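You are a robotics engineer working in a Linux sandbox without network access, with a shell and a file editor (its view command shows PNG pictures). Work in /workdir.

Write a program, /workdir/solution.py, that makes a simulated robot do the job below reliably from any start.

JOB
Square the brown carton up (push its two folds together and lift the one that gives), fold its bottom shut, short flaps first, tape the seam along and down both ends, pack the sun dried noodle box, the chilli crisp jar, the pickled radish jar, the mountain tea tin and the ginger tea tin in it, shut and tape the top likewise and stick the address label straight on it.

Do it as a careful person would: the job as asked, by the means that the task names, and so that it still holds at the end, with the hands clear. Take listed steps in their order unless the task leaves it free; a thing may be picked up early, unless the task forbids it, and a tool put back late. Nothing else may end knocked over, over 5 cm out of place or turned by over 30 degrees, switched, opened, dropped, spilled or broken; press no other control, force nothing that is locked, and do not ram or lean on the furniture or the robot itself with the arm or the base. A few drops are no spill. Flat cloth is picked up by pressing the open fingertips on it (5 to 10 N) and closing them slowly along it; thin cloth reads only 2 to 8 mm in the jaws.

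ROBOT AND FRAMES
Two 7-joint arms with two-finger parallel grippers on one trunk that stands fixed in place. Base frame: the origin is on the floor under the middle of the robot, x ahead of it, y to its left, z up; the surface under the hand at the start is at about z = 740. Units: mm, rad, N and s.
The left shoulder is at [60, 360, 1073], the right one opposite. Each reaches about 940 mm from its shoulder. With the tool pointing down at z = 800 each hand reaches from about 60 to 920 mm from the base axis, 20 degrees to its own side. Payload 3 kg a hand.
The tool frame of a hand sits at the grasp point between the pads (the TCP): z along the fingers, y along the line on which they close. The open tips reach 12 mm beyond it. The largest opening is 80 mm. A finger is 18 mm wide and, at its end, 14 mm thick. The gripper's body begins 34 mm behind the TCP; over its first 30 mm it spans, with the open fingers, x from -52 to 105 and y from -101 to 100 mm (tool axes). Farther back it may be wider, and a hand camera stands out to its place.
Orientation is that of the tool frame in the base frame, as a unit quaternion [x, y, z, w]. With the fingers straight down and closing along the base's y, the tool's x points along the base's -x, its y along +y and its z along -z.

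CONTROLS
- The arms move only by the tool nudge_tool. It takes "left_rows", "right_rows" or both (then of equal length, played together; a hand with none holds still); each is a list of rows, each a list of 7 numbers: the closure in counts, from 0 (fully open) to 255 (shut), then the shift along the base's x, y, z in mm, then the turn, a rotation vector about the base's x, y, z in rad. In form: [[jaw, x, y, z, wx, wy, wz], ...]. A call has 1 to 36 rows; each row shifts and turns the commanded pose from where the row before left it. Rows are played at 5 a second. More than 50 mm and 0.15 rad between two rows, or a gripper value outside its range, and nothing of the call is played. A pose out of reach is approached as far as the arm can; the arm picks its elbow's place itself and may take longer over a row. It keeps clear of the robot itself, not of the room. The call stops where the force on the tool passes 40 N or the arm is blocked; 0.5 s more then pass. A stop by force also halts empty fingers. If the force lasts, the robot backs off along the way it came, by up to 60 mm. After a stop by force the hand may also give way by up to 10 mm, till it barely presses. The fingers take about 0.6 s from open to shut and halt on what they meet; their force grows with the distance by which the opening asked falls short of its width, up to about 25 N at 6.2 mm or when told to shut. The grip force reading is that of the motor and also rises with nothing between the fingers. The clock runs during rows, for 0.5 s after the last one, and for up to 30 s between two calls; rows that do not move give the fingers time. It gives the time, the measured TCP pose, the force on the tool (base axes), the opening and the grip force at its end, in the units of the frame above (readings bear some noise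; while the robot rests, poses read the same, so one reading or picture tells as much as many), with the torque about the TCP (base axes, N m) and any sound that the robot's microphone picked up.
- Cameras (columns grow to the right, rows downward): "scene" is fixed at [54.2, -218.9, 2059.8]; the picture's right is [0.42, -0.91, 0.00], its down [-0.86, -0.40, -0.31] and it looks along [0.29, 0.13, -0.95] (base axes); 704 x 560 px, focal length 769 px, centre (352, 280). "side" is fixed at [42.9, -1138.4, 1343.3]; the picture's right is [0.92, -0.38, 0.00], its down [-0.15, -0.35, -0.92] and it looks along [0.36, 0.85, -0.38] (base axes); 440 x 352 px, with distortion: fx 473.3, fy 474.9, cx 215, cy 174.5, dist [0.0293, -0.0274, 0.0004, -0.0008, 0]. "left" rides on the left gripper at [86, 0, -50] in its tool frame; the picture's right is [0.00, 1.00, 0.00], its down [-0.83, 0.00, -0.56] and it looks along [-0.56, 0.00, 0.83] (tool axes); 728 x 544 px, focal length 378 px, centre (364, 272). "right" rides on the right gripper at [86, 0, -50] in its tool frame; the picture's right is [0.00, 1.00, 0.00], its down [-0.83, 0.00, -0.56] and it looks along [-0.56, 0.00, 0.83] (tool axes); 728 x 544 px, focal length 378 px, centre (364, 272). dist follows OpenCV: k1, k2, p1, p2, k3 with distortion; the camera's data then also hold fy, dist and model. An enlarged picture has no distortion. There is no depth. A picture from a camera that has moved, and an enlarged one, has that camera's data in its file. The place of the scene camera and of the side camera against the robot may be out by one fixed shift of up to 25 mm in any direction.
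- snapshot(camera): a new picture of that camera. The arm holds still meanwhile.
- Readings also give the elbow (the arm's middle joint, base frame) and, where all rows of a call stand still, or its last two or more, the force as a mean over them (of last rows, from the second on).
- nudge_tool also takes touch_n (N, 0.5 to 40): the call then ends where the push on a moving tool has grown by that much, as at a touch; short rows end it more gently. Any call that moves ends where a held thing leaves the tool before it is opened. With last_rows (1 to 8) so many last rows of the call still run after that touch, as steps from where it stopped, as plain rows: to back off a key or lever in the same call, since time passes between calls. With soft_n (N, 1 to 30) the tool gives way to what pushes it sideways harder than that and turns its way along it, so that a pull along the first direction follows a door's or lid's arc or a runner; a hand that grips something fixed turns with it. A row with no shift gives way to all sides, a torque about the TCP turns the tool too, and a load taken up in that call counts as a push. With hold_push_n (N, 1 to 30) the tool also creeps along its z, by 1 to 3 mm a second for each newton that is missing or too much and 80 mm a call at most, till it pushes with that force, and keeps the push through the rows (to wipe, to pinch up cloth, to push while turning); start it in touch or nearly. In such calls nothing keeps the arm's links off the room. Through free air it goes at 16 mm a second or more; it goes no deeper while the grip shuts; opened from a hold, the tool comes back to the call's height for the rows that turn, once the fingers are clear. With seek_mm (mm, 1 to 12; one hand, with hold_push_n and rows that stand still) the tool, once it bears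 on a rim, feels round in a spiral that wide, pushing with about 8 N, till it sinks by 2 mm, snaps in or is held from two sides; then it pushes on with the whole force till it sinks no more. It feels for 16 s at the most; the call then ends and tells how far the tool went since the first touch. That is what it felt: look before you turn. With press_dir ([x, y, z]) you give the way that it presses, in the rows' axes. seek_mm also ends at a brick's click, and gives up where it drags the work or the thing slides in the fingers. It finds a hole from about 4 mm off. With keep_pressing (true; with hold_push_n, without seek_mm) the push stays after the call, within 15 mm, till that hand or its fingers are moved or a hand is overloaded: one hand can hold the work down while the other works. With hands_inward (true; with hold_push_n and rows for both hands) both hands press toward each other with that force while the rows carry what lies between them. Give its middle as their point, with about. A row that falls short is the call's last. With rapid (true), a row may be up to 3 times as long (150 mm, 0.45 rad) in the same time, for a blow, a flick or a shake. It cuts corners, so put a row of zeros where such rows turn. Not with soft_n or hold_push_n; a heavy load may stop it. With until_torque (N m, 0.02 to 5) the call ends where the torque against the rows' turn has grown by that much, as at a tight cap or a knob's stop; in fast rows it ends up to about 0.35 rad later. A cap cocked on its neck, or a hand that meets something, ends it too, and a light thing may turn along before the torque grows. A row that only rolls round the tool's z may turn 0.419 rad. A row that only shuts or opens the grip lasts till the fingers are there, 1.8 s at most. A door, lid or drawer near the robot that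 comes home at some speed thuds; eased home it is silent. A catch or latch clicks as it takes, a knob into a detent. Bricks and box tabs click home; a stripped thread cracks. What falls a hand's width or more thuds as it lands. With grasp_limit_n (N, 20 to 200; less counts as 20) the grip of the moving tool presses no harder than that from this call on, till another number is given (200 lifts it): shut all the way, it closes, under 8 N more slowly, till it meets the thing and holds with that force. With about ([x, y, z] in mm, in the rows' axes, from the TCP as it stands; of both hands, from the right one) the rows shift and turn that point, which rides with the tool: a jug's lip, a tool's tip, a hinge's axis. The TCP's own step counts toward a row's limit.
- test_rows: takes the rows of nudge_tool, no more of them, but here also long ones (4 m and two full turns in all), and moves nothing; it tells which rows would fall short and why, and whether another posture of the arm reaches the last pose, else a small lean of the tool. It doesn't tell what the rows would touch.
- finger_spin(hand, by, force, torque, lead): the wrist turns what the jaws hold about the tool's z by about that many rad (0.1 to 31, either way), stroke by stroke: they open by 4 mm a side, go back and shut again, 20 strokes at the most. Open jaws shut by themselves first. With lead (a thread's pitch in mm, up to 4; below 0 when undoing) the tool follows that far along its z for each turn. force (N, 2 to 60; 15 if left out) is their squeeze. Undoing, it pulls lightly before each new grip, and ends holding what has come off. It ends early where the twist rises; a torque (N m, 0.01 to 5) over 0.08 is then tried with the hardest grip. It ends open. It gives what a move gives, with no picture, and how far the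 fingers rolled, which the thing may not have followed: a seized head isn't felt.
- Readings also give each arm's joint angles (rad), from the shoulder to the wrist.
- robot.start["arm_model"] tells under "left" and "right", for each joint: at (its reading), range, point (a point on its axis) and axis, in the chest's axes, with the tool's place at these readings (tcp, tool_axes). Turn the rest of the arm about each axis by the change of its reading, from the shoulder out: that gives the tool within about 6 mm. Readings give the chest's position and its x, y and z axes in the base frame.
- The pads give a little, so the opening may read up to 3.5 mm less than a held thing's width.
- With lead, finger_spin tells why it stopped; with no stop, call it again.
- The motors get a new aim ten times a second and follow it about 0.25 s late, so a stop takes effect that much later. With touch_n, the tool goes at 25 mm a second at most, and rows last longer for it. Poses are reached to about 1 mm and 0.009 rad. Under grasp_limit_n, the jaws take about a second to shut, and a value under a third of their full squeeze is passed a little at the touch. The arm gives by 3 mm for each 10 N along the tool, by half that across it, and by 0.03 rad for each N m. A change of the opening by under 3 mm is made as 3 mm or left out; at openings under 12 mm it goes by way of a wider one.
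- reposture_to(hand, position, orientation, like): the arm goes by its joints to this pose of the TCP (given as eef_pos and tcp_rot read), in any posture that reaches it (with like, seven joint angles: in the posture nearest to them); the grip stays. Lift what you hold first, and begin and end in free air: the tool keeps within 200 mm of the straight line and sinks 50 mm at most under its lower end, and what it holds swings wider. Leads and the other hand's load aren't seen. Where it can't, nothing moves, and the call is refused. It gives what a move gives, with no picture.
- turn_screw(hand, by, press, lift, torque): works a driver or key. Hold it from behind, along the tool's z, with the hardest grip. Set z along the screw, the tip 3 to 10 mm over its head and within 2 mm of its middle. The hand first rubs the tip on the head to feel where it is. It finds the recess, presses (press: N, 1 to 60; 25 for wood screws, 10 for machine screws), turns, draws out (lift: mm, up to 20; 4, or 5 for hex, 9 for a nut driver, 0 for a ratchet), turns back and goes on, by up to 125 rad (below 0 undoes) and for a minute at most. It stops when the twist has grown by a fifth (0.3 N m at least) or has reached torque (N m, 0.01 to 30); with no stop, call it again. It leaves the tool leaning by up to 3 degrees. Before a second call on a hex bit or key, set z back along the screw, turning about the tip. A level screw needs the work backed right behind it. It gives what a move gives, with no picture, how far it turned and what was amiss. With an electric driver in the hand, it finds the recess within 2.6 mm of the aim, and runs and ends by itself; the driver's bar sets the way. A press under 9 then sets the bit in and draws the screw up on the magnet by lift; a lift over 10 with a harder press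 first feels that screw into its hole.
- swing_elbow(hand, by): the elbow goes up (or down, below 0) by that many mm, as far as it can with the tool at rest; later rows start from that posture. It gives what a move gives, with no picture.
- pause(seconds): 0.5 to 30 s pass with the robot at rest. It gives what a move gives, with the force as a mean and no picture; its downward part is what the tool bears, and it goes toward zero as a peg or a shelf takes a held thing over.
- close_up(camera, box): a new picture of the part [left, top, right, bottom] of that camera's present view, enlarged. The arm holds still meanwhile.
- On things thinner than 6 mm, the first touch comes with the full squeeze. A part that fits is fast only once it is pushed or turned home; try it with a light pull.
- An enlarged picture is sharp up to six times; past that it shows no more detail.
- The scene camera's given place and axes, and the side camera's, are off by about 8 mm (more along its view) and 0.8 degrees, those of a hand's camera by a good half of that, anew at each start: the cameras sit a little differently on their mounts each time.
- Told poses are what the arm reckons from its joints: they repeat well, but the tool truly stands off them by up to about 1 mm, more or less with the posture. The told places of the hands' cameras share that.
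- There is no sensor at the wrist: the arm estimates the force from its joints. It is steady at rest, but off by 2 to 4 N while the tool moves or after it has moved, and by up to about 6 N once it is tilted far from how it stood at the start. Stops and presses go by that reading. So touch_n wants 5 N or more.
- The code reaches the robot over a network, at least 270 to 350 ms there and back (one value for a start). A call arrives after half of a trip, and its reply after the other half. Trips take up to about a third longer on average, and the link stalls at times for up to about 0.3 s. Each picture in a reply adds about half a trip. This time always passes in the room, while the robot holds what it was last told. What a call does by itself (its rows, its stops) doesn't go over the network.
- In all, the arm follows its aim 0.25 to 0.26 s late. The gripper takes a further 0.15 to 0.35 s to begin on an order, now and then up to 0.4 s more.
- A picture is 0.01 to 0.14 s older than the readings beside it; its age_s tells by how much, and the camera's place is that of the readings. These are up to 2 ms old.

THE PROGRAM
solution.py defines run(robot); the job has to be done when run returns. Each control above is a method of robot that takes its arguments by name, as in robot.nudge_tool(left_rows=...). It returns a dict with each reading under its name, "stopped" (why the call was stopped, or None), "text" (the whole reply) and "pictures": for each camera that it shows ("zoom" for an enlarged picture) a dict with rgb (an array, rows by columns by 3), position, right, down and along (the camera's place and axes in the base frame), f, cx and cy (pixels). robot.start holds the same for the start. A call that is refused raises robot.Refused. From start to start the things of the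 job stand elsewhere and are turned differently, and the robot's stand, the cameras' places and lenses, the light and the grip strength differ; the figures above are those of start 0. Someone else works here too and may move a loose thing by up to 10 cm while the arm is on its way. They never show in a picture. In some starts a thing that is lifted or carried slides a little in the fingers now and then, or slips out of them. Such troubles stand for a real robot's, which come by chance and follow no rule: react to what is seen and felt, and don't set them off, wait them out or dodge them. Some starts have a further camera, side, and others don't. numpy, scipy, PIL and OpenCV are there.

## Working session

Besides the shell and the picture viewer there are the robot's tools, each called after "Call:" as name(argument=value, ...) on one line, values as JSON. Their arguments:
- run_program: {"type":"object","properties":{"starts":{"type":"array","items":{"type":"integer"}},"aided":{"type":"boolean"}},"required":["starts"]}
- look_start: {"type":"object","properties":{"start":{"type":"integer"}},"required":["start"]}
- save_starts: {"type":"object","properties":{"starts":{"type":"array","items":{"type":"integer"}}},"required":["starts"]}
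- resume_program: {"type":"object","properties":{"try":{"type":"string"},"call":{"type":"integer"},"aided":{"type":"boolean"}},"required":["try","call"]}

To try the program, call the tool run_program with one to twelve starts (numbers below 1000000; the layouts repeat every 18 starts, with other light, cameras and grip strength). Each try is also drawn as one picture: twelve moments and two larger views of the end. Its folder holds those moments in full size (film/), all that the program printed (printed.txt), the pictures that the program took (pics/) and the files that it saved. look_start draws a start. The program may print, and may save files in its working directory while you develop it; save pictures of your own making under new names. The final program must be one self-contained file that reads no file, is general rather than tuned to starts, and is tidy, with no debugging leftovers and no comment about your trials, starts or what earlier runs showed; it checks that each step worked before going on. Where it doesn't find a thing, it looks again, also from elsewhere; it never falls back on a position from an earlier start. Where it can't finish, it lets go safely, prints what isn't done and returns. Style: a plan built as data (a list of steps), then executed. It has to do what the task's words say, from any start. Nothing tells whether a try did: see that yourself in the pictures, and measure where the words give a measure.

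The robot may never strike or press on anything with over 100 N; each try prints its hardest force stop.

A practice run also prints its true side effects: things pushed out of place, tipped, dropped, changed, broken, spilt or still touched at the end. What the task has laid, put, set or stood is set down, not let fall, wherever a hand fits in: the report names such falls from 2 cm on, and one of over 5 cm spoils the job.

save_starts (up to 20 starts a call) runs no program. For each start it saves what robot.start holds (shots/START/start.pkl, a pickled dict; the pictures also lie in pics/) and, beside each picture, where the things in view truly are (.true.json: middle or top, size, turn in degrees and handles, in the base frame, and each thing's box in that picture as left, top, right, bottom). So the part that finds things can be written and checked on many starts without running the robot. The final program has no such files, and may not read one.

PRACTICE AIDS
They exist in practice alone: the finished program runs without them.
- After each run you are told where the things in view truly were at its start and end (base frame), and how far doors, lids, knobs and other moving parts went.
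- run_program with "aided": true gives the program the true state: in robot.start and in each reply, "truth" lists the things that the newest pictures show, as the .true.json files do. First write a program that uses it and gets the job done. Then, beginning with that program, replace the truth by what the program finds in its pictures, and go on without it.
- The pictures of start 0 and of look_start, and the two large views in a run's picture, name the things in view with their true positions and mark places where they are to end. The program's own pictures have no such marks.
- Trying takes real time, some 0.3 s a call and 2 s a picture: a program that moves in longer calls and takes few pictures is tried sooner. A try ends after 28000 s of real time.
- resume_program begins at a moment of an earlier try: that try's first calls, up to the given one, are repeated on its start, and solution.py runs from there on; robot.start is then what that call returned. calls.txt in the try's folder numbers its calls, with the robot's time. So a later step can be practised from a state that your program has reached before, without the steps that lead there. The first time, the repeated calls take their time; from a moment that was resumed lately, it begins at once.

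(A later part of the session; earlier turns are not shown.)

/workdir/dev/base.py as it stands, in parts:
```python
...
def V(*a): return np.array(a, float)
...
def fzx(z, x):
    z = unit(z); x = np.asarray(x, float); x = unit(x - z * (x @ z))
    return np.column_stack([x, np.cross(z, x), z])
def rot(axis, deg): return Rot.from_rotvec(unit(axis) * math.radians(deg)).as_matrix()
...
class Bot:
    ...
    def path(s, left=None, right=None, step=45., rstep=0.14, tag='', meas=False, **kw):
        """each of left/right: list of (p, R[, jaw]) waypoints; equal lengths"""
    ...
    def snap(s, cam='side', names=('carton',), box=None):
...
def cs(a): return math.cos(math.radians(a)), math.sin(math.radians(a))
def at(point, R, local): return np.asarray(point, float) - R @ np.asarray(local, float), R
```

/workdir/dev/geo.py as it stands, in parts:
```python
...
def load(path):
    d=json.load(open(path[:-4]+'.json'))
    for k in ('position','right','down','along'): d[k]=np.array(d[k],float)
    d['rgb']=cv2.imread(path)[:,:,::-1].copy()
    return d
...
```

```bash
cd /workdir; cat runs/014_start11/printed.txt | cut -c1-400 | head -120; ls runs/014_start11/pics runs/014_start11/film; cat dev/geo.py dev/mont.py
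```

```text
 t 3.1 | r [ 400.4 -329.8  999.7] F[0.9 0.  1.3] w0.0 
 t 6.3 | l [331.2 109.3 792. ] F[ 0.7 -0.1  0.2] w80.2 
 t 8.3 | l [331.4 109.6 791.8] F[0.3 0.6 0.2] w49.0 
 t 10.6 | l [371.3 225.1 794.5] F[ 2.  -2.  -1.3] w49.0 
 t 12.0 | l [371.4 225.3 793.5] F[-0.3 -0.1 -0.4] w79.8 
 t 13.4 | l [371.8 224.2 893.2] F[ 1.1 -1.3 -2.7] w79.8 
 t 15.5 | l [459.8 183.2 792.8] F[ 0.1 -0.9  0.2] w79.8 
 t 17.9 | l [459.3 183.8 791.5] F[ 0.  -1.5 -0.2] w47.1 
 t 19.9 | l [438.6 224.5 794. ] F[ 1.3  0.2 -1.6] w47.1 
 t 21.3 | l [439.2 225.3 793. ] F[ 1.3 -1.  -1.1] w80.2 
 t 22.8 | l [439.6 224.6 893.8] F[ 2.6 -0.9 -0.2] w80.2 
 t 24.8 | l [517.6 115.2 791.8] F[ 2.5  0.6 -0.3] w80.2 
 t 26.8 | l [517.4 115.9 791.6] F[ 1.2 -0.8 -0.8] w47.1 
 t 29.0 | l [504.1 225.1 793.8] F[ 0.4  1.1 -1.5] w47.1 
 t 30.5 | l [504.5 224.9 792.5] F[ 2.  -1.3  0. ] w80.2 
 t 31.9 | l [504.4 225.6 892.9] F[ 0.8 -0.7 -2.1] w80.2 
 t 35.8 | l [377.1  60.5 771. ] F[ 0.4  0.2 -0.5] w0.0 | r [ 378.1 -306.6  770.6] F[-0.2 -1.2  0.4] w0.0 
 t 37.8 | l [377.8  56.6 754.3] F[2.1 3.1 0.4] w0.0 | r [ 378.3 -300.6  754.3] F[-1.1 -4.1 -0.4] w0.0 
 t 40.1 | l [377.8  56.6 754.2] F[ 0.9 33.1  7.3] w0.0 | r [ 377.8 -300.   754.2] F[ -0.4 -32.6   2.3] w0.0 
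    off left [-0.2 10.1  0.2] 0.023
    off right [-0.2 -9.6  0.3] 0.013
 t 45.6 | l [377.8  57.5 753.3] F[ 1.3  7.8 -1.8] w0.0 | r [ 378.4 -287.7  809. ] F[ 0.4 -8.1  2.7] w0.0 
   SNAP C inside [335.0, -52.0, 813.0] y-90.0 tNone; C left wall 26.3
 t 49.4 | l [377.6  59.5 753.8] F[-0.6  5.8 -0.4] w0.0 | r [ 378.5 -227.6  872.9] F[ 0.  -6.   3.5] w0.0 
   SNAP C inside [335.0, -54.0, 813.0] y-90.0 tNone; C left wall 63.9
 t 53.8 | l [377.3  58.8 754.4] F[ 1.1  0.7 -0.8] w0.0 | r [ 378.8 -297.6  788. ] F[0.5 1.5 0.9] w0.0 
   SNAP C inside [334.0, -52.0, 813.0] y-90.0 tNone; C left wall 24.0
 t 61.6 | l [378.    7.2 900.8] F[ 0.7  0.3 -2.1] w0.0 
 t 63.2 | l [377.5 -13.9 824.5] F[0.9 0.  0.4] w0.0 | r [ 378.6 -297.1  790.6] F[ 0.4 -0.1 -1.1] w0.0 
 t 65.5 | l [377.6 -14.2 784.7] F[-0.6  0.   1.8] w0.0 | r [ 378.2 -292.6  790.4] F[-0.4 -2.9 -0.8] w0.0 
   SNAP C inside [335.0, -51.0, 813.0] y-90.0 tNone; C left wall 19.5
50 t 69.1 | l [377.7  18.8 802.3] F[ 0.2  0.3 -1.9] w0.0 | r [ 378.6 -251.9  849.9] F[-0.1 -1.  -0.3] w0.0 
   SNAP C inside [334.0, -44.0, 813.0] y-90.0 tNone; C left wall 21.8
90 t 72.7 | l [377.2  64.3 808. ] F[-0.1 -1.5 -1.4] w0.0 | r [ 378.8 -163.   882.6] F[-0.2  1.1 -1. ] w0.0 
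   SNAP C inside [334.0, -44.0, 813.0] y-90.0 tNone; C left wall 21.8
118 t 76.2 | l [378.3  93.  800.8] F[-0.5 -8.1 19.1] w0.0 | r [378.3 -97.8 866.8] F[1.5 0.7 1.3] w0.0 
    off left [ 0.3 -2.1  4.6] 0.072
   SNAP C inside [334.0, -44.0, 813.0] y-90.0 tNone; C left wall 21.8
78 t 79.8 | l [377.6  50.7 807.7] F[-0.2 -0.1 -0.5] w0.0 | r [ 378.7 -192.5  879.7] F[-1.4 -1.1  0.4] w0.0 
   SNAP C inside [334.0, -44.0, 813.0] y-90.0 tNone; C left wall 21.8
runs/014_start11/film:
00_0s.png
01_6s.png
02_12s.png
03_18s.png
04_25s.png
05_30s.png
06_46s.png
07_54s.png
08_62s.png
09_69s.png
10_76s.png
11_81s.png

runs/014_start11/pics:
000_left.json
000_left.png
000_right.json
000_right.png
000_scene.json
000_scene.png
000_side.json
000_side.png
028_zoom.json
028_zoom.png
030_zoom.json
030_zoom.png
033_zoom.json
033_zoom.png
038_zoom.json
038_zoom.png
041_zoom.json
041_zoom.png
043_zoom.json
043_zoom.png
046_zoom.json
046_zoom.png
048_zoom.json
048_zoom.png
import json, numpy as np, cv2
def load(path):
    d=json.load(open(path[:-4]+'.json'))
    for k in ('position','right','down','along'): d[k]=np.array(d[k],float)
    d['rgb']=cv2.imread(path)[:,:,::-1].copy()
    return d
def ray(p,u,v):
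    return p['along']+p['right']*(u-p['cx'])/p['f']+p['down']*(v-p['cy'])/p['f']
def onz(p,u,v,z):
    r=ray(p,u,v); return p['position']+r*(z-p['position'][2])/r[2]
def proj(p,P):
    d=np.asarray(P,float)-p['position']; z=d@p['along']
    return np.stack([p['cx']+p['f']*(d@p['right'])/z,p['cy']+p['f']*(d@p['down'])/z],-1)
def tri(obs):
    A=np.zeros((3,3));b=np.zeros(3)
    for p,u,v in obs:
        r=ray(p,u,v); r/=np.linalg.norm(r); M=np.eye(3)-np.outer(r,r); A+=M; b+=M@p['position']
    return np.linalg.solve(A,b)
import sys, cv2, numpy as np
def mont(files, out, cols=2, scale=1.0):
    ims=[cv2.imread(f) for f in files]
    H=max(i.shape[0] for i in ims); W=max(i.shape[1] for i in ims)
    t=[]
    for f,i in zip(files,ims):
        c=np.zeros((H,W,3),np.uint8); c[:i.shape[0],:i.shape[1]]=i
        c=cv2.resize(c,None,fx=scale,fy=scale,interpolation=cv2.INTER_AREA)
        cv2.putText(c,f.split('/')[-1][:-4],(4,14),0,0.5,(0,255,255),1)
        t.append(c)
    while len(t)%cols: t.append(np.zeros_like(t[0]))
    cv2.imwrite(out,np.vstack([np.hstack(t[i:i+cols]) for i in range(0,len(t),cols)]))
if __name__=='__main__':
    mont(sys.argv[4:],sys.argv[1],int(sys.argv[2]),float(sys.argv[3]))
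```

View /workdir/start0/pics/000_scene.png

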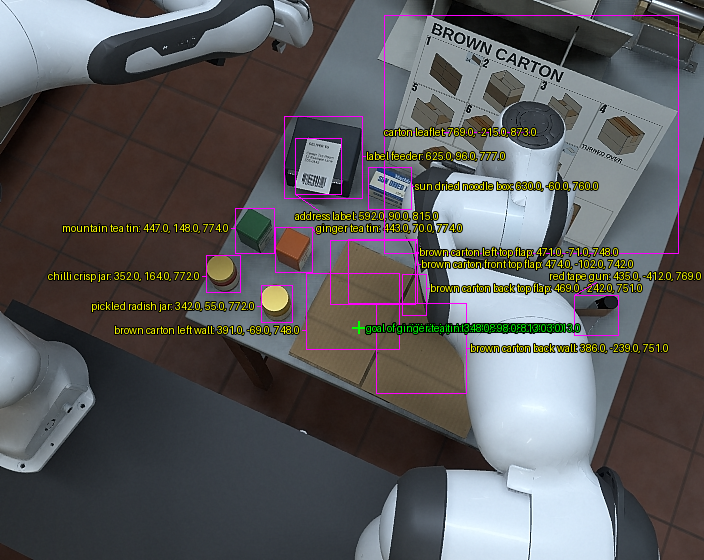

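```bash
cd /workdir; R=runs/014_start11/pics; python3 dev/mont.py pics/m.png 3 0.6 $R/028_zoom.png $R/030_zoom.png $R/033_zoom.png $R/038_zoom.png $R/041_zoom.png $R/046_zoom.png; cat shots/11/pics/*scene.true.json | python3 -c "
import json,sys
d=json.load(sys.stdin)
for t in (d if isinstance(d,list) else d.get('things',d)): print(t)
"
```

```text
{'name': 'brown carton', 'centre': [378.0, -52.0, 742.0], 'size': [200.0, 96.0, 4.0], 'yaw': -90.0, 'tilt': 0, 'foot_top_z': [740.0, 743.0], 'box': [308, 264, 397, 336]}
{'name': 'sun dried noodle box', 'centre': [630.0, -45.0, 760.0], 'size': [116.0, 44.0, 40.0], 'yaw': -90.0, 'tilt': 0, 'foot_top_z': [740.0, 780.0], 'box': [202, 171, 261, 244]}
{'name': 'brown carton inside', 'top': [336.0, -52.0, 813.0], 'size': [188.0, 128.0], 'yaw': -90.0}
{'name': 'chilli crisp jar', 'centre': [311.0, 208.0, 772.0], 'size': [50.0, 50.0, 64.0], 'yaw': -33.0, 'tilt': 0, 'foot_top_z': [740.0, 804.0], 'box': [304, 408, 337, 442]}
{'name': 'pickled radish jar', 'centre': [332.0, 110.0, 772.0], 'size': [50.0, 50.0, 64.0], 'yaw': 99.0, 'tilt': 0, 'foot_top_z': [740.0, 804.0], 'box': [323, 346, 355, 382]}
{'name': 'mountain tea tin', 'centre': [460.0, 184.0, 774.0], 'size': [47.0, 47.0, 68.0], 'yaw': -88.0, 'tilt': 0, 'foot_top_z': [740.0, 808.0], 'box': [225, 345, 268, 388]}
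{'name': 'ginger tea tin', 'centre': [518.0, 116.0, 774.0], 'size': [47.0, 47.0, 68.0], 'yaw': -79.0, 'tilt': 0, 'foot_top_z': [740.0, 808.0], 'box': [216, 292, 258, 334]}
{'name': 'address label', 'centre': [625.0, 143.0, 815.0], 'size': [62.0, 100.0, 0.0], 'yaw': -86.0, 'tilt': 0, 'foot_top_z': [814.0, 816.0], 'box': [135, 261, 204, 316]}
{'name': 'carton leaflet', 'centre': [774.0, -150.0, 873.0], 'size': [420.0, 193.0, 265.0], 'yaw': -90.0, 'tilt': 0, 'foot_top_z': [740.0, 1005.0], 'box': [35, 0, 299, 247]}
{'name': 'brown carton back top flap', 'centre': [462.0, -192.0, 751.0], 'handles': [[489.0, -192.0, 751.0]], 'moves': 'turns', 'axis': [0.0, 1.0, 0.0], 'pivot': [426.0, -192.0, 751.0], 'now': 0.0, 'shut_open': [90.0, 0.0], 'box': [313, 132, 398, 237]}
{'name': 'red tape gun', 'centre': [500.0, -369.0, 769.0], 'size': [307.0, 125.0, 58.0], 'yaw': 7.0, 'tilt': 0, 'foot_top_z': [740.0, 798.0], 'handles': [[409.0, -398.0, 769.0]], 'box': [316, 32, 468, 123]}
{'name': 'brown carton right top flap', 'centre': [458.0, -222.0, 744.0], 'handles': [[485.0, -222.0, 744.0]], 'moves': 'turns', 'axis': [0.0, -1.0, 0.03], 'pivot': [422.0, -222.0, 744.0], 'now': -0.0, 'shut_open': [90.0, 0.0]}
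{'name': 'brown carton front top flap', 'centre': [461.0, -52.0, 742.0], 'handles': [[489.0, -52.0, 742.0]], 'moves': 'turns', 'axis': [0.0, -1.0, 0.0], 'pivot': [426.0, -52.0, 742.0], 'now': 0.0, 'shut_open': [90.0, 0.0], 'box': [274, 220, 347, 307]}
{'name': 'brown carton left top flap', 'centre': [457.0, -22.0, 748.0], 'handles': [[485.0, -22.0, 748.0]], 'moves': 'turns', 'axis': [0.0, 1.0, -0.03], 'pivot': [422.0, -22.0, 748.0], 'now': 0.0, 'shut_open': [90.0, 0.0], 'box': [275, 223, 348, 307]}
{'name': 'brown carton back wall', 'centre': [378.0, -192.0, 751.0], 'moves': 'turns', 'axis': [-1.0, 0.0, 0.0], 'pivot': [378.0, -292.0, 749.0], 'now': 178.0, 'shut_open': [90.0, 0.0], 'box': [347, 148, 448, 264]}
{'name': 'brown carton right wall', 'centre': [378.0, -222.0, 744.0], 'moves': 'turns', 'axis': [-1.0, 0.0, 0.0], 'pivot': [378.0, -152.0, 743.0], 'now': 2.0, 'shut_open': [90.0, 0.0]}
```

View /workdir/pics/m.png

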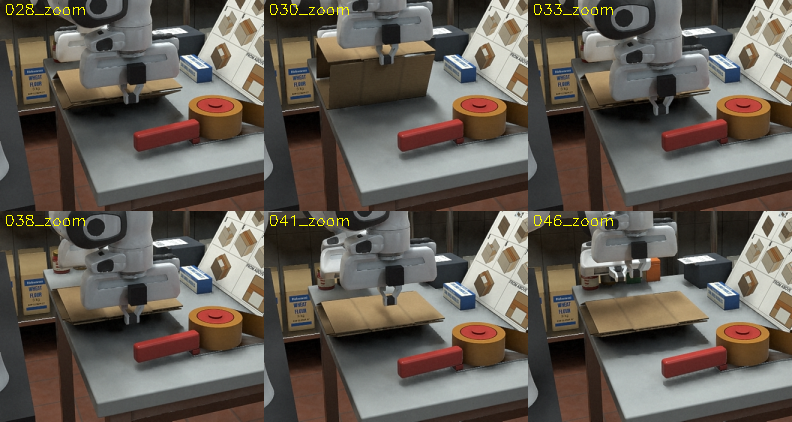

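```bash
cd /workdir; cat dev/base.py > solution.py; cat >> solution.py <<'E'
def run(robot):
    b = Bot(robot)
    RL = fzx(-Z, Y); RR = fzx(-Z, Y)
    yl, yr, x = 48, -292, 378
    b.path(left=[([x, yl+14, 754], RL), ([x, yl+8, 754], RL)], right=[([x, yr-14, 754], RR), ([x, yr-8, 754], RR)], step=5)
    OUT = np.array([[-8,0,12],[-52,0,-42],[-52,0,-80]], float)
    def stage(a, pre):
        c, s = cs(a); tilt = np.interp(a, [15, 55, 95, 115], [0, 12, 12, 24])
        R = rot(X, -tilt) @ RL
        n = V(0, s, c); hinge = V(x, yl, 744)
        L = at([x, yl, 742], R, [-8, 0, 12])[0]
        L[2] += max(0, 742 - (L + R @ V(8, 0, 12))[2])
        need = max([4 * s] + [(4 - (L + R @ o - hinge) @ n) / s for o in OUT[1:]]) if a > 40 else 4 * s
        L = L + Y * (need - pre)
        C = hinge - 200 * Y + 140 * V(0, -c, s)
        d = np.interp(a, [2, 60, 100, 128], [7, 10, 10, 22])
        tip = C - Y * 4 * s - Z * d
        if a > 90: tip = C - 4 * n - d * V(0, -c, s)
        return (L, R), at(tip + pre * Y, RR, [8, 0, 12])
    def run1(lst, **kw):
        w = [stage(*e) for e in lst]
        b.path(left=[e[0] for e in w], right=[e[1] for e in w], **kw)
    run1([(2, 9.5)], step=1.5)
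    run1([(a, np.interp(a, [2, 6, 14, 25], [9.5, 9.5, 4.5, 2.5])) for a in np.arange(3, 26, 1.)])
    for a0, a1 in ((25, 64), (64, 90), (90, 105), (105, 117), (117, 128), (128, 110), (110, 80)):
        run1([(a, 2.5 if a1 > a0 else np.interp(a, [90, 128], [-2, 2.5])) for a in np.linspace(a0, a1, 11)[1:]], tag=str(a1))
        b.snap('side', ('left wall', 'inside'), box=[60, 130, 320, 340])
    b.path(left=[(b.cmd['left'][0] + V(0, 15, 0), None), (b.cmd['left'][0] + V(0, 15, 200), None)], right=[(b.cmd['right'][0] + V(0, -15, 0), None), (b.cmd['right'][0] + V(0, -100, 100), None)])
    b.snap('side', ('left wall', 'inside'), box=[60, 130, 320, 340])
E
```

```text
(no output)
```

Call:
resume_program(try="runs/014_start11", call=17, aided=true)

```text
start 11: the program ran to its end; ended at 72 s after 19 calls; force stops 0; side effects: gp radish on the floor; picture: runs/015_start11/film.png
truly, at the start (base frame, mm): brown carton middle [378.0, -52.0, 742.0], turned -90.0 degrees; sun dried noodle box middle [630.0, -45.0, 760.0], turned -90.0 degrees; brown carton inside top [336.0, -52.0, 813.0], turned -90.0 degrees; chilli crisp jar middle [311.0, 208.0, 772.0], turned -33.0 degrees; pickled radish jar middle [332.0, 110.0, 772.0], turned 99.0 degrees; mountain tea tin middle [460.0, 184.0, 774.0], turned -88.0 degrees; ginger tea tin middle [518.0, 116.0, 774.0], turned -79.0 degrees; address label middle [625.0, 143.0, 815.0], turned -86.0 degrees; carton leaflet middle [774.0, -150.0, 873.0], turned -90.0 degrees; brown carton back top flap middle [462.0, -192.0, 751.0], turned to 0.0 degrees (shut 90.0, open 0.0); red tape gun middle [500.0, -369.0, 769.0], turned 7.0 degrees; brown carton right top flap middle [458.0, -222.0, 744.0],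 turned to -0.0 degrees (shut 90.0, open 0.0); brown carton front top flap middle [461.0, -52.0, 742.0], turned to 0.0 degrees (shut 90.0, open 0.0); brown carton left top flap middle [457.0, -22.0, 748.0], turned to 0.0 degrees (shut 90.0, open 0.0); brown carton back wall middle [378.0, -192.0, 751.0], turned to 178.0 degrees (shut 90.0, open 0.0); brown carton right wall middle [378.0, -222.0, 744.0], turned to 2.0 degrees (shut 90.0, open 0.0)
truly, at the end (base frame, mm): 
truly, parts that move: brown carton back top flap turns from 90 (shut) to 0 (open) degrees: 0 at the start, 0 to 0 on the way, 0 at the end; brown carton right top flap turns from 90 (shut) to 0 (open) degrees: -0 at the start, -0 to -0 on the way, 0 at the end; brown carton front top flap turns from 90 (shut) to 0 (open) degrees: 0 at the start, 0 to 0 on the way, 0 at the end; brown carton left top flap turns from 90 (shut) to 0 (open) degrees: 0 at the start, 0 to 0 on the way, 0 at the end; brown carton back wall turns from 90 (shut) to 0 (open) degrees: 178 at the start, 90 to 178 on the way, 96.3 at the end; brown carton right wall turns from 90 (shut) to 0 (open) degrees: 2 at the start, 2 to 90 on the way, 83.8 at the end; brown carton right bottom flap turns from 90 (shut) to 0 (open) degrees: -0 at the start, -0 to 0.6 on the way, 0.6 at the end; brown carton back bottom flap turns from 90 (shut) to 0 (open) degrees: 0 at the start, 0 to 0 on the way, 0 at the end
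 t 37.8 | l [378.4  57.7 753.8] F[1.1 3.4 1.4] w0.0 | r [ 378.1 -299.6  754. ] F[-1.  -4.4 -0.1] w0.0 
 t 40.1 | l [378.9  57.8 753.9] F[-1.6 29.   6.4] w0.0 | r [ 377.2 -299.   754. ] F[  0.  -30.5   2.7] w0.0 
    off left [ 0.9 11.2 -0.1] 0.018
    off right [-0.8 -8.4  0.1] 0.016
 t 45.6 | l [378.8  59.2 753. ] F[ 1.6  5.6 -0.6] w0.0 | r [ 377.9 -287.8  807.1] F[ 0.5 -7.3  1.1] w0.0 
    off left [ 0.8  3.4 -1.4] 0.006
64 t 48.4 | l [378.8  64.5 753.9] F[ 0.8  4.8 -2.8] w0.0 | r [ 378.5 -222.7  873.6] F[ 0.7 -5.2  4.7] w0.0 
    off left [ 0.8  3.3 -1.5] 0.005
   SNAP C inside [336.0, -49.0, 814.0] y-90.0 tNone; C left wall 63.6
90 t 51.8 | l [378.5  94.3 755.4] F[2.5 3.2 2.9] w0.0 | r [ 378.4 -161.8  886.5] F[-0.4 -5.2  1.5] w0.0 
   SNAP C inside [335.0, -50.0, 813.0] y-90.0 tNone; C left wall 90.0
105 t 55.2 | l [379.  109.5 754.4] F[ 1.6  9.1 -3.2] w0.0 | r [ 378.1 -131.4  881.2] F[ -0.8 -14.2   5.1] w0.0 
    >> heard: thud, thud
    off left [ 1.   5.2 -1.5] 0.016
    off right [ 0.1 -3.1  0.7] 0.002
   SNAP C inside [335.0, -15.0, 844.0] y-90.0 tNone; C left wall 83.8
117 t 58.6 | l [378.9 125.4 755. ] F[ 0.4 17.6 -1.7] w0.0 | r [ 380.  -111.3  866.4] F[  0.3 -25.    7. ] w0.0 
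    off left [ 0.9  6.2 -1.2] 0.039
    off right [ 2.  -5.9 -0.8] 0.006
   SNAP 
128 t 62.0 | l [378.4 150.9 754.8] F[ 1.   2.1 -1.2] w0.0 | r [378.2 -89.  851.5] F[ 1.2 -4.9  0.4] w0.0 
   SNAP 
110 t 65.4 | l [378.3 112.6 754.8] F[-0.1  3.   0. ] w0.0 | r [ 378.3 -120.7  875.7] F[ 0.7 -3.4  0.2] w0.0 
   SNAP 
80 t 68.8 | l [378.7  86.7 754.4] F[ 1.9  3.1 -1.1] w0.0 | r [ 378.3 -189.5  884.1] F[ 0.  -0.9  0.3] w0.0 
   SNAP 
 t 71.6 | l [378.5 101.8 953.6] F[-0.1  0.6 -1.6] w0.0 | r [ 378.1 -290.9  984. ] F[ 0.1 -0.9  0.5] w0.0 
   SNAP
```

View /workdir/runs/015_start11/film.png

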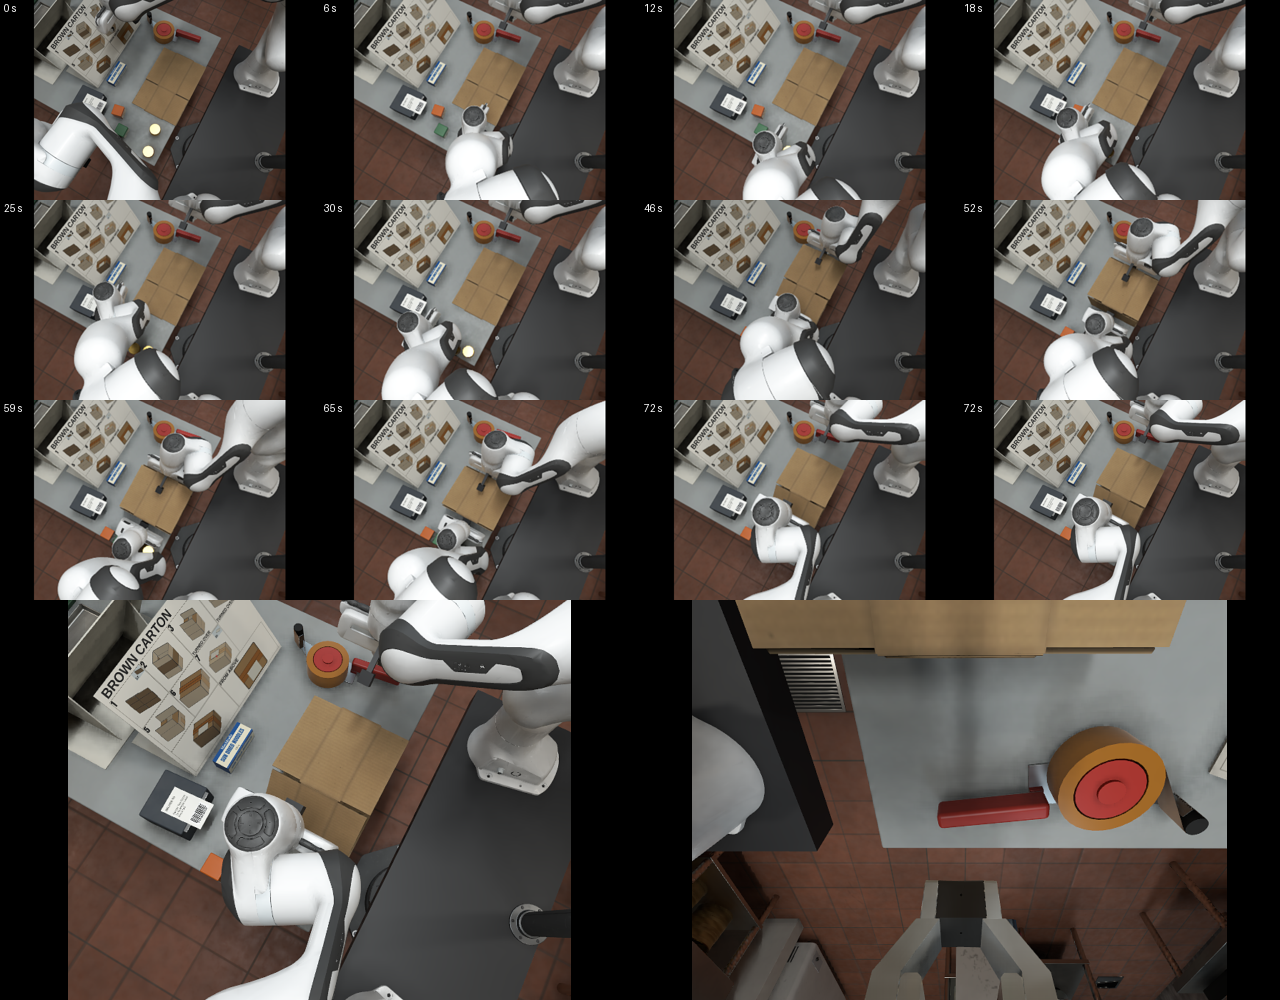

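```bash
cd /workdir; cat > dev/lay.py <<'E'
import json,glob,numpy as np,math,cv2
def truth(s):
    T={}
    for f in glob.glob(f'shots/{s}/pics/*.true.json'):
        d=json.load(open(f))
        for t in (d if isinstance(d,list) else d.get('things',d)): T[t['name']]=t
    return T
if __name__=='__main__':
    tiles=[]
    for s in range(18):
        T=truth(s)
        c=T.get('brown carton')
        if c is None:
            print(s,'no carton',list(T)); continue
        a=math.radians(c['yaw']+90); R=np.array([[math.cos(a),math.sin(a)],[-math.sin(a),math.cos(a)]])
        o=np.array(c['centre'][:2])+R.T@[0,-70]
        print(s,'flat centre',o.round(),'yaw',c['yaw']+90,end=' | ')
        im=np.full((500,760,3),255,np.uint8)
        def P(p): return (int(380-p[1]),int(380-p[0]))
        def box(cen,sz,yaw,col):
            y=math.radians(yaw)-a; u=np.array([math.cos(y),math.sin(y)]); v=np.array([-u[1],u[0]])
            q=R@(np.array(cen[:2])-o)
            cv2.polylines(im,[np.array([P(q+u*i*sz[0]/2+v*j*sz[1]/2) for i,j in((1,1),(1,-1),(-1,-1),(-1,1))])],True,col,2)
        box(o,[340,232],c['yaw'],(0,80,160))
        for n,t in T.items():
            if 'brown' in n or 'centre' not in t: continue
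            q=R@(np.array(t['centre'][:2])-o)
            print(n.split()[0],q.round().astype(int),round(t['yaw']-c['yaw']-90),end='; ')
            if 'jar' in n: cv2.circle(im,P(q),25,(0,160,200),2)
            else: box(t['centre'],t['size'],t['yaw'],(0,0,200) if 'gun' in n else (0,120,0) if 'tin' in n else (200,0,0) if 'noodle' in n else (90,90,90))
        for sh in ((60,360),(60,-360)): cv2.circle(im,P(R@(np.array(sh)-o)),20,(0,0,0),-1)
        cv2.putText(im,f'{s} c={o.round()} yaw={c["yaw"]+90}',(10,30),0,1,(0,0,0),2)
        print(); tiles.append(cv2.resize(im,None,fx=.42,fy=.42,interpolation=cv2.INTER_AREA))
    while len(tiles)%4: tiles.append(tiles[0]*0)
    cv2.imwrite('pics/lay.png',np.vstack([np.hstack(tiles[i:i+4]) for i in range(0,len(tiles),4)]))
E
python3 dev/lay.py
```

```text
0 no carton ['sun dried noodle box', 'brown carton inside', 'chilli crisp jar', 'pickled radish jar', 'mountain tea tin', 'ginger tea tin', 'address label', 'brown carton back top flap', 'brown carton back wall', 'brown carton front top flap', 'carton leaflet', 'brown carton right wall', 'label feeder', 'red tape gun', 'brown carton left top flap', 'brown carton left wall']
1 flat centre [ 565. -220.] yaw 0.0 | sun [165 110] -90; chilli [-70 335] -81; pickled [-116  245] 164; mountain [-157  319] 171; ginger [ 16 259] 17; address [108 268] -90; red [  29 -264] 0; 
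2 flat centre [ 427. -295.] yaw 9.0 | sun [213  73] -97; chilli [-54 271] -21; pickled [-54 354] -154; mountain [ 30 341] -163; ginger [ 80 249] -106; address [195 266] -102; label [227 259] -102; red [  20 -254] -12; carton [334 -74] -98; 
3 flat centre [ 523. -161.] yaw 24.0 | sun [181  21] -114; chilli [ 52 348] 99; pickled [-93 193] -84; mountain [105 224] -192; ginger [-20 249] 63; address [207 183] -111; label [238 171] -111; red [-101 -232] -26; carton [ 259 -158] -114; 
4 flat centre [ 399. -195.] yaw -10.0 | sun [201 179] -81; chilli [ 41 281] 115; pickled [-164  310] -95; mountain [-109  232] 172; ginger [-34 235] 176; address [185 317] -80; label [217 324] -80; carton [370  60] -80; 
5 flat centre [ 367. -122.] yaw -5.0 | sun [200  99] -85; chilli [-126  281] -92; pickled [ -1 258] 94; mountain [ 74 345] -100; ginger [ 84 222] -79; address [151 275] -85; carton [352 -15] -86; label [184 277] -85; red [  58 -239] 9; 
6 flat centre [ 492. -179.] yaw 20.0 | sun [170  64] -110; chilli [-76 265] 52; pickled [  2 362] 92; mountain [104 298] -111; ginger [  7 237] -65; address [217 226] -112; 
7 flat centre [ 434. -134.] yaw -9.0 | sun [221 156] -79; chilli [-124  254] -37; pickled [ -9 255] 18; mountain [-31 329] -109; ginger [ 66 265] -49; address [134 290] -83; carton [380  36] -81; red [ 104 -249] 13; 
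8 flat centre [ 461. -173.] yaw -4.0 | sun [210 128] -86; chilli [-118  213] -51; pickled [-41 217] -82; mountain [-101  319] -166; ginger [-13 306] -133; address [144 286] -89; label [177 287] -89; red [  76 -232] 2; carton [364  -2] -86; 
9 flat centre [ 495. -202.] yaw 4.0 | sun [197 115] -98; chilli [-50 307] 50; pickled [-128  355] -90; mountain [ 50 332] 111; ginger [ 52 221] -79; address [151 299] -91; 
10 flat centre [ 446. -198.] yaw 15.0 | sun [ 89 226] -185; chilli [ 33 332] -105; pickled [128 324] 111; mountain [-37 377] -55; ginger [-39 271] -113; address [236 270] -106; 
11 flat centre [ 378. -122.] yaw 0.0 | sun [252  77] -90; chilli [-67 330] -33; pickled [-46 232] 99; mountain [ 82 306] -88; ginger [140 238] -79; address [247 265] -86; carton [396 -28] -90; red [ 122 -247] 7; 
12 flat centre [ 450. -117.] yaw -3.0 | sun [222 112] -89; chilli [-151  277] -24; pickled [-46 256] -101; mountain [ 79 336] 87; ginger [-34 333] -163; address [194 277] -82; label [227 282] -82; red [  87 -266] 4; 
13 no carton ['sun dried noodle box', 'brown carton inside', 'chilli crisp jar', 'pickled radish jar', 'mountain tea tin', 'ginger tea tin', 'address label', 'brown carton back top flap', 'brown carton back wall', 'brown carton right wall', 'brown carton front top flap', 'red tape gun', 'brown carton back bottom flap', 'brown carton left top flap', 'brown carton right bottom flap', 'brown carton left wall']
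14 flat centre [ 453. -195.] yaw -2.0 | sun [219 144] -88; chilli [-71 334] 35; pickled [-50 231] 17; mountain [ 46 337] -97; ginger [ 66 262] -173; address [189 308] -88; label [222 309] -88; 
15 flat centre [ 731. -144.] yaw 45.0 | sun [165 109] -90; chilli [-168  317] -217; pickled [-136  223] -109; mountain [ -1 305] -90; ginger [-17 240] 76; address [108 267] -90; label [141 267] -90; 
16 flat centre [ 736. -211.] yaw 48.0 | sun [263  99] -96; chilli [-55 334] -41; pickled [ 23 233] 126; mountain [127 250] -6; ginger [-54 243] -6; address [219 244] -91; label [253 244] -91; 
17 flat centre [ 576. -265.] yaw 3.0 | sun [151  73] -93; chilli [-99 316] -85; pickled [-166  160] -182; mountain [ 12 294] 23; ginger [-29 218] -82; address [150 261] -85; 
```

View /workdir/pics/lay.png

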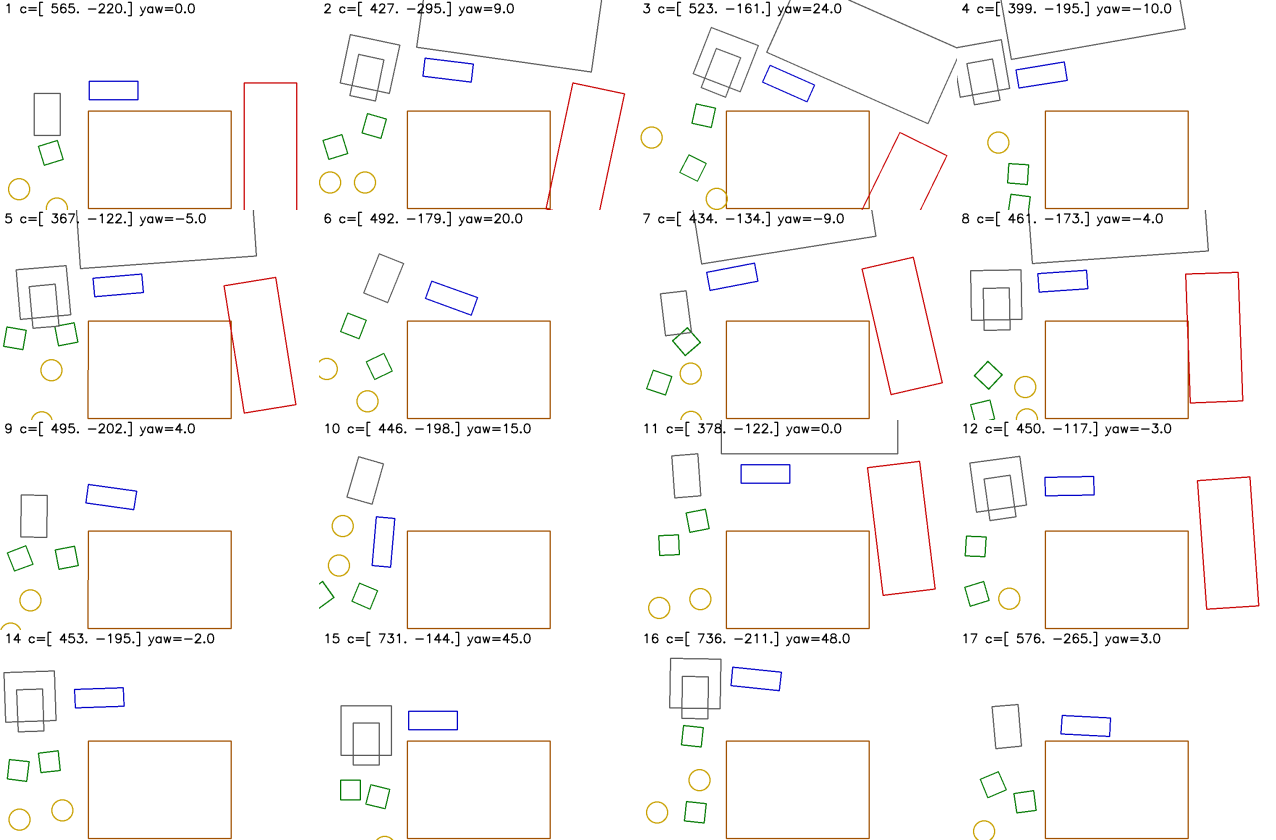

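```bash
cd /workdir; cat > dev/sq.py <<'E'
def square(b, O, yaw):
    """O: flat centre on the table"""
    F = rot(Z, yaw)
    W = lambda p, R: (O + F @ p, F @ R)
    def stage(a, pre):
        c, s = cs(a)
        shift = min(100, 0.9 * 200 * (cs(2)[0] - c))
        C = V(0, -170 + shift, 4); A = C + V(0, 140 + 200 * c, 200 * s)
        RL = rot(X, 20) @ fzx(-Z, Y)
        d = np.interp(a, [2, 60], [7, 12])
        L = at(A + V(0, 4 * s + 0.36 * (d - 2) - pre, -d - np.interp(a, [2, 6], [2, 0])), RL, [-8, 0, 12])
        RR = rot(X, -np.interp(a, [12, 45], [20, 0])) @ fzx(-Z, -Y)
        p = at(C + V(0, 0, -2), RR, [-8, 0, 12])[0]
        n = V(0, -s, c)
        need = max([4 * s + np.interp(a, [12, 45], [2, 0])] + [(4 - (p + RR @ V(*o) - C) @ n) / s for o in ((-52, 0, -42), (-52, 0, -80)) if a > 30])
        return W(*L), W(p + Y * (pre - need), RR)
    def run1(lst, **kw):
        w = [stage(*e) for e in lst]
        b.path(left=[e[0] for e in w], right=[e[1] for e in w], **kw)
    L, R = stage(2, -6)
    b.path(left=[(L[0] + 150 * Z, L[1], 255), (L[0] + 15 * Z, L[1])], right=[(R[0] + 150 * Z, R[1], 255), (R[0] + 15 * Z, R[1])])
    run1([(2, -6)], step=5)
    b.snap('side', ('left wall', 'inside'), box=[60, 130, 320, 340])
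    run1([(2, 9.5)], step=2)
    run1([(a, np.interp(a, [2, 5, 11, 20], [9.5, 9.5, 4.5, 2.5])) for a in np.arange(2.7, 20, .7)])
    b.snap('side', ('left wall', 'inside'), box=[60, 130, 320, 340])
    for a0, a1 in ((20, 45), (45, 60), (60, 75), (75, 90)):
        run1([(a, 2.) for a in np.linspace(a0, a1, 11)[1:]], tag=str(a1))
        b.snap('side', ('left wall', 'inside'), box=[60, 130, 320, 340])
    run1([(90, -5)], step=2)
    run1([(90, -25)], step=5)
    b.snap('side', ('left wall', 'inside'), box=[60, 130, 320, 340])
E
cat dev/base.py dev/sq.py > solution.py; cat >> solution.py <<'E'
def run(robot):
    b = Bot(robot)
    square(b, V(378, -122, 740), 0)
    b.path(left=[(b.cmd['left'][0] + V(0, 100, 50), None)], right=[(b.cmd['right'][0] + V(0, -30, 200), None)])
    b.snap('scene', ('carton',))
E
```

```text
(no output)
```

Call:
run_program(starts=[11], aided=true)

```text
start 11: the program ran to its end; ended at 35 s after 19 calls; force stops 0; side effects: none; picture: runs/016_start11/film.png
truly, at the start (base frame, mm): brown carton middle [378.0, -52.0, 742.0], turned -90.0 degrees; sun dried noodle box middle [630.0, -45.0, 760.0], turned -90.0 degrees; brown carton inside top [336.0, -52.0, 813.0], turned -90.0 degrees; chilli crisp jar middle [311.0, 208.0, 772.0], turned -33.0 degrees; pickled radish jar middle [332.0, 110.0, 772.0], turned 99.0 degrees; mountain tea tin middle [460.0, 184.0, 774.0], turned -88.0 degrees; ginger tea tin middle [518.0, 116.0, 774.0], turned -79.0 degrees; address label middle [625.0, 143.0, 815.0], turned -86.0 degrees; carton leaflet middle [774.0, -150.0, 873.0], turned -90.0 degrees; brown carton back top flap middle [462.0, -192.0, 751.0], turned to 0.0 degrees (shut 90.0, open 0.0); red tape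 gun middle [500.0, -369.0, 769.0], turned 7.0 degrees; brown carton right top flap middle [458.0, -222.0, 744.0], turned to -0.0 degrees (shut 90.0, open 0.0); brown carton front top flap middle [461.0, -52.0, 742.0], turned to 0.0 degrees (shut 90.0, open 0.0); brown carton left top flap middle [457.0, -22.0, 748.0], turned to 0.0 degrees (shut 90.0, open 0.0); brown carton back wall middle [378.0, -192.0, 751.0], turned to 178.0 degrees (shut 90.0, open 0.0); brown carton right wall middle [378.0, -222.0, 744.0], turned to 2.0 degrees (shut 90.0, open 0.0)
truly, at the end (base frame, mm): sun dried noodle box middle [630.0, -45.0, 760.0], turned -90.0 degrees; brown carton inside top [332.0, 26.0, 813.0], turned -89.0 degrees; chilli crisp jar middle [311.0, 208.0, 772.0], turned -33.0 degrees; pickled radish jar middle [329.0, 150.0, 772.0], turned 102.0 degrees; mountain tea tin middle [460.0, 184.0, 774.0], turned -88.0 degrees; ginger tea tin middle [518.0, 116.0, 774.0], turned -79.0 degrees; address label middle [625.0, 143.0, 815.0], turned -86.0 degrees; red tape gun middle [500.0, -369.0, 769.0], turned 7.0 degrees; brown carton left wall middle [374.0, 57.0, 748.0], turned to 2.0 degrees (shut 90.0, open 0.0); brown carton left top flap middle [454.0, 58.0, 748.0], turned to 0.0 degrees (shut 90.0, open 0.0); brown carton left bottom flap middle [294.0, 55.0, 748.0], turned to 0.0 degrees (shut 90.0, open 0.0); brown carton right wall middle [377.0, -144.0, 744.0], turned to 2.0 degrees (shut 90.0, open 0.0); brown carton front top flap middle [458.0, 28.0, 742.0], turned to 0.0 degrees (shut 90.0, open 0.0); brown carton front bottom flap middle [291.0, 25.0, 742.0], turned to 0.0 degrees (shut 90.0, open 0.0); brown carton right bottom flap middle [297.0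, -145.0, 744.0], turned to -0.0 degrees (shut 90.0, open 0.0); brown carton right top flap middle [457.0, -142.0, 744.0], turned to 0.0 degrees (shut 90.0, open 0.0)
truly, parts that move: brown carton back top flap turns from 90 (shut) to 0 (open) degrees: 0 at the start, 0 to 0 on the way, 0 at the end; brown carton right top flap turns from 90 (shut) to 0 (open) degrees: -0 at the start, -0 to -0 on the way, 0 at the end; brown carton front top flap turns from 90 (shut) to 0 (open) degrees: 0 at the start, 0 to 0 on the way, 0 at the end; brown carton left top flap turns from 90 (shut) to 0 (open) degrees: 0 at the start, 0 to 0 on the way, 0 at the end; brown carton back wall turns from 90 (shut) to 0 (open) degrees: 178 at the start, 178 to 178 on the way, 178 at the end; brown carton right wall turns from 90 (shut) to 0 (open) degrees: 2 at the start, 2 to 2 on the way, 2 at the end; brown carton left wall turns from 90 (shut) to 0 (open) degrees: 2 at the start, 2 to 2 on the way, 2 at the end; brown carton left bottom flap turns from 90 (shut) to 0 (open) degrees: 0 at the start, 0 to 0 on the way, 0 at the end
 t 3.9 | l [377.1  59.2 770.8] F[ 2.2 -0.2 -0.6] w0.0 | r [ 378.9 -303.7  771.2] F[ 0.7 -0.5 -0.3] w0.0 
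 t 5.4 | l [377.   59.6 756.1] F[1.6 0.  0. ] w0.0 | r [ 378.2 -303.4  756.5] F[-0.4 -1.7  2.1] w0.0 
   SNAP C inside [336.0, -52.0, 813.0] y-90.0 tNone; C left wall 2.0
 t 8.3 | l [377.4  53.8 755.8] F[ 1.5 23.7  7.9] w0.0 | r [ 378.3 -298.1  756.5] F[  1.2 -25.4   5. ] w0.0 
    off left [-0.6 10.1 -0.2] 0.017
    off right [  0.3 -10.    0.5] 0.013
 t 14.2 | l [377.7  51.9 816.4] F[ 0.3 -0.7 -1.5] w0.0 | r [ 378.2 -287.   756.7] F[ 0.2 -1.   1.1] w0.0 
   SNAP C inside [336.0, -39.0, 814.0] y-90.0 tNone; C left wall 2.0
45 t 17.6 | l [377.4  50.3 889.1] F[ 2.7 -1.2 -0.9] w0.0 | r [ 379.  -248.1  754.5] F[0.9 0.3 0. ] w0.0 
   SNAP C inside [334.0, 0.0, 813.0] y-89.0 tNone; C left wall 2.0
60 t 21.1 | l [377.5  46.6 919.6] F[ 0.2 -0.7 -1.9] w0.0 | r [ 378.5 -227.4  754.5] F[-1.6 -0.2  1. ] w0.0 
   SNAP C inside [333.0, 21.0, 814.0] y-89.0 tNone; C left wall 2.0
75 t 24.5 | l [377.5   9.9 938.9] F[ 1.6 -0.5 -0.6] w0.0 | r [ 379.  -232.9  754.9] F[-0.6 -0.7  1.1] w0.0 
   SNAP C inside [332.0, 26.0, 813.0] y-89.0 tNone; C left wall 2.0
90 t 27.8 | l [376.9 -42.1 946.1] F[ 2.4 -0.4 -1.1] w0.0 | r [ 378.7 -246.6  754.6] F[-0.1  0.9  0.3] w0.0 
   SNAP C inside [332.0, 26.0, 813.0] y-89.0 tNone; C left wall 2.0
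 t 30.0 | l [377.4 -34.5 946.2] F[ 2.4 -1.1 -0.7] w0.0 | r [ 378.4 -253.6  754.8] F[-0.2  1.2  1.1] w0.0 
 t 31.6 | l [377.2 -14.4 946.1] F[ 2.5 -0.9 -0.6] w0.0 | r [ 378.4 -274.4  754.8] F[-0.8  0.8  0.4] w0.0 
   SNAP C inside [332.0, 26.0, 813.0] y-89.0 tNone; C left wall 2.0
 t 34.4 | l [377.5  85.6 995.8] F[ 1.4 -0.6 -1. ] w0.0 | r [ 378.5 -304.1  954.5] F[0.7 0.9 0.4] w0.0 
   SNAP C front bottom 0.0; C front top 0.0; C inside [332.0, 26.0, 813.0] y-89.0 tNone; C left bottom 0.0; C left top 0.0; C left wall 2.0; C right bottom -0.0; C right top 0.0; C right wall 2.0
```

```bash
cd /workdir; cat dev/base.py > solution.py; cat >> solution.py <<'E'
def run(robot):
    b = Bot(robot)
    O = V(378, -122, 740)
    def stage(a, pre, lean):
        c, s = cs(a)
        C = O + V(0, -170, 4); A = C + V(0, 140 + 200 * c, 200 * s)
        RL = rot(X, lean) @ fzx(-Z, Y)
        L = at(A + V(0, 4 * s + math.tan(math.radians(lean)) * 5 - pre, -9), RL, [-8, 0, 12])
        RR = rot(X, -20) @ fzx(-Z, -Y)
        return L, at(C + V(0, pre - 2 - 4 * s, -2), RR, [-8, 0, 12])
    def run1(lst, **kw):
        w = [stage(*e) for e in lst]
        b.path(left=[e[0] for e in w], right=[e[1] for e in w], **kw)
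    for lean in (10, 0):
        L, R = stage(2, -5, lean)
        b.path(left=[(L[0] + 25 * Z, L[1])], right=[(R[0] + 25 * Z, R[1])], step=10)
        run1([(2, -5, lean)], step=5)
        run1([(2, 9.5, lean)], step=2)
        for a in (3, 4, 5, 7):
            run1([(a, 9.5, lean)], step=1.5)
            b.snap('scene', ('left wall', 'inside'))
        b.snap('side', ('left wall', 'inside'), box=[60, 130, 320, 340])
        run1([(2, 3, lean)], step=3)
        run1([(2, -5, lean)], step=3)
E
```

```text
(no output)
```

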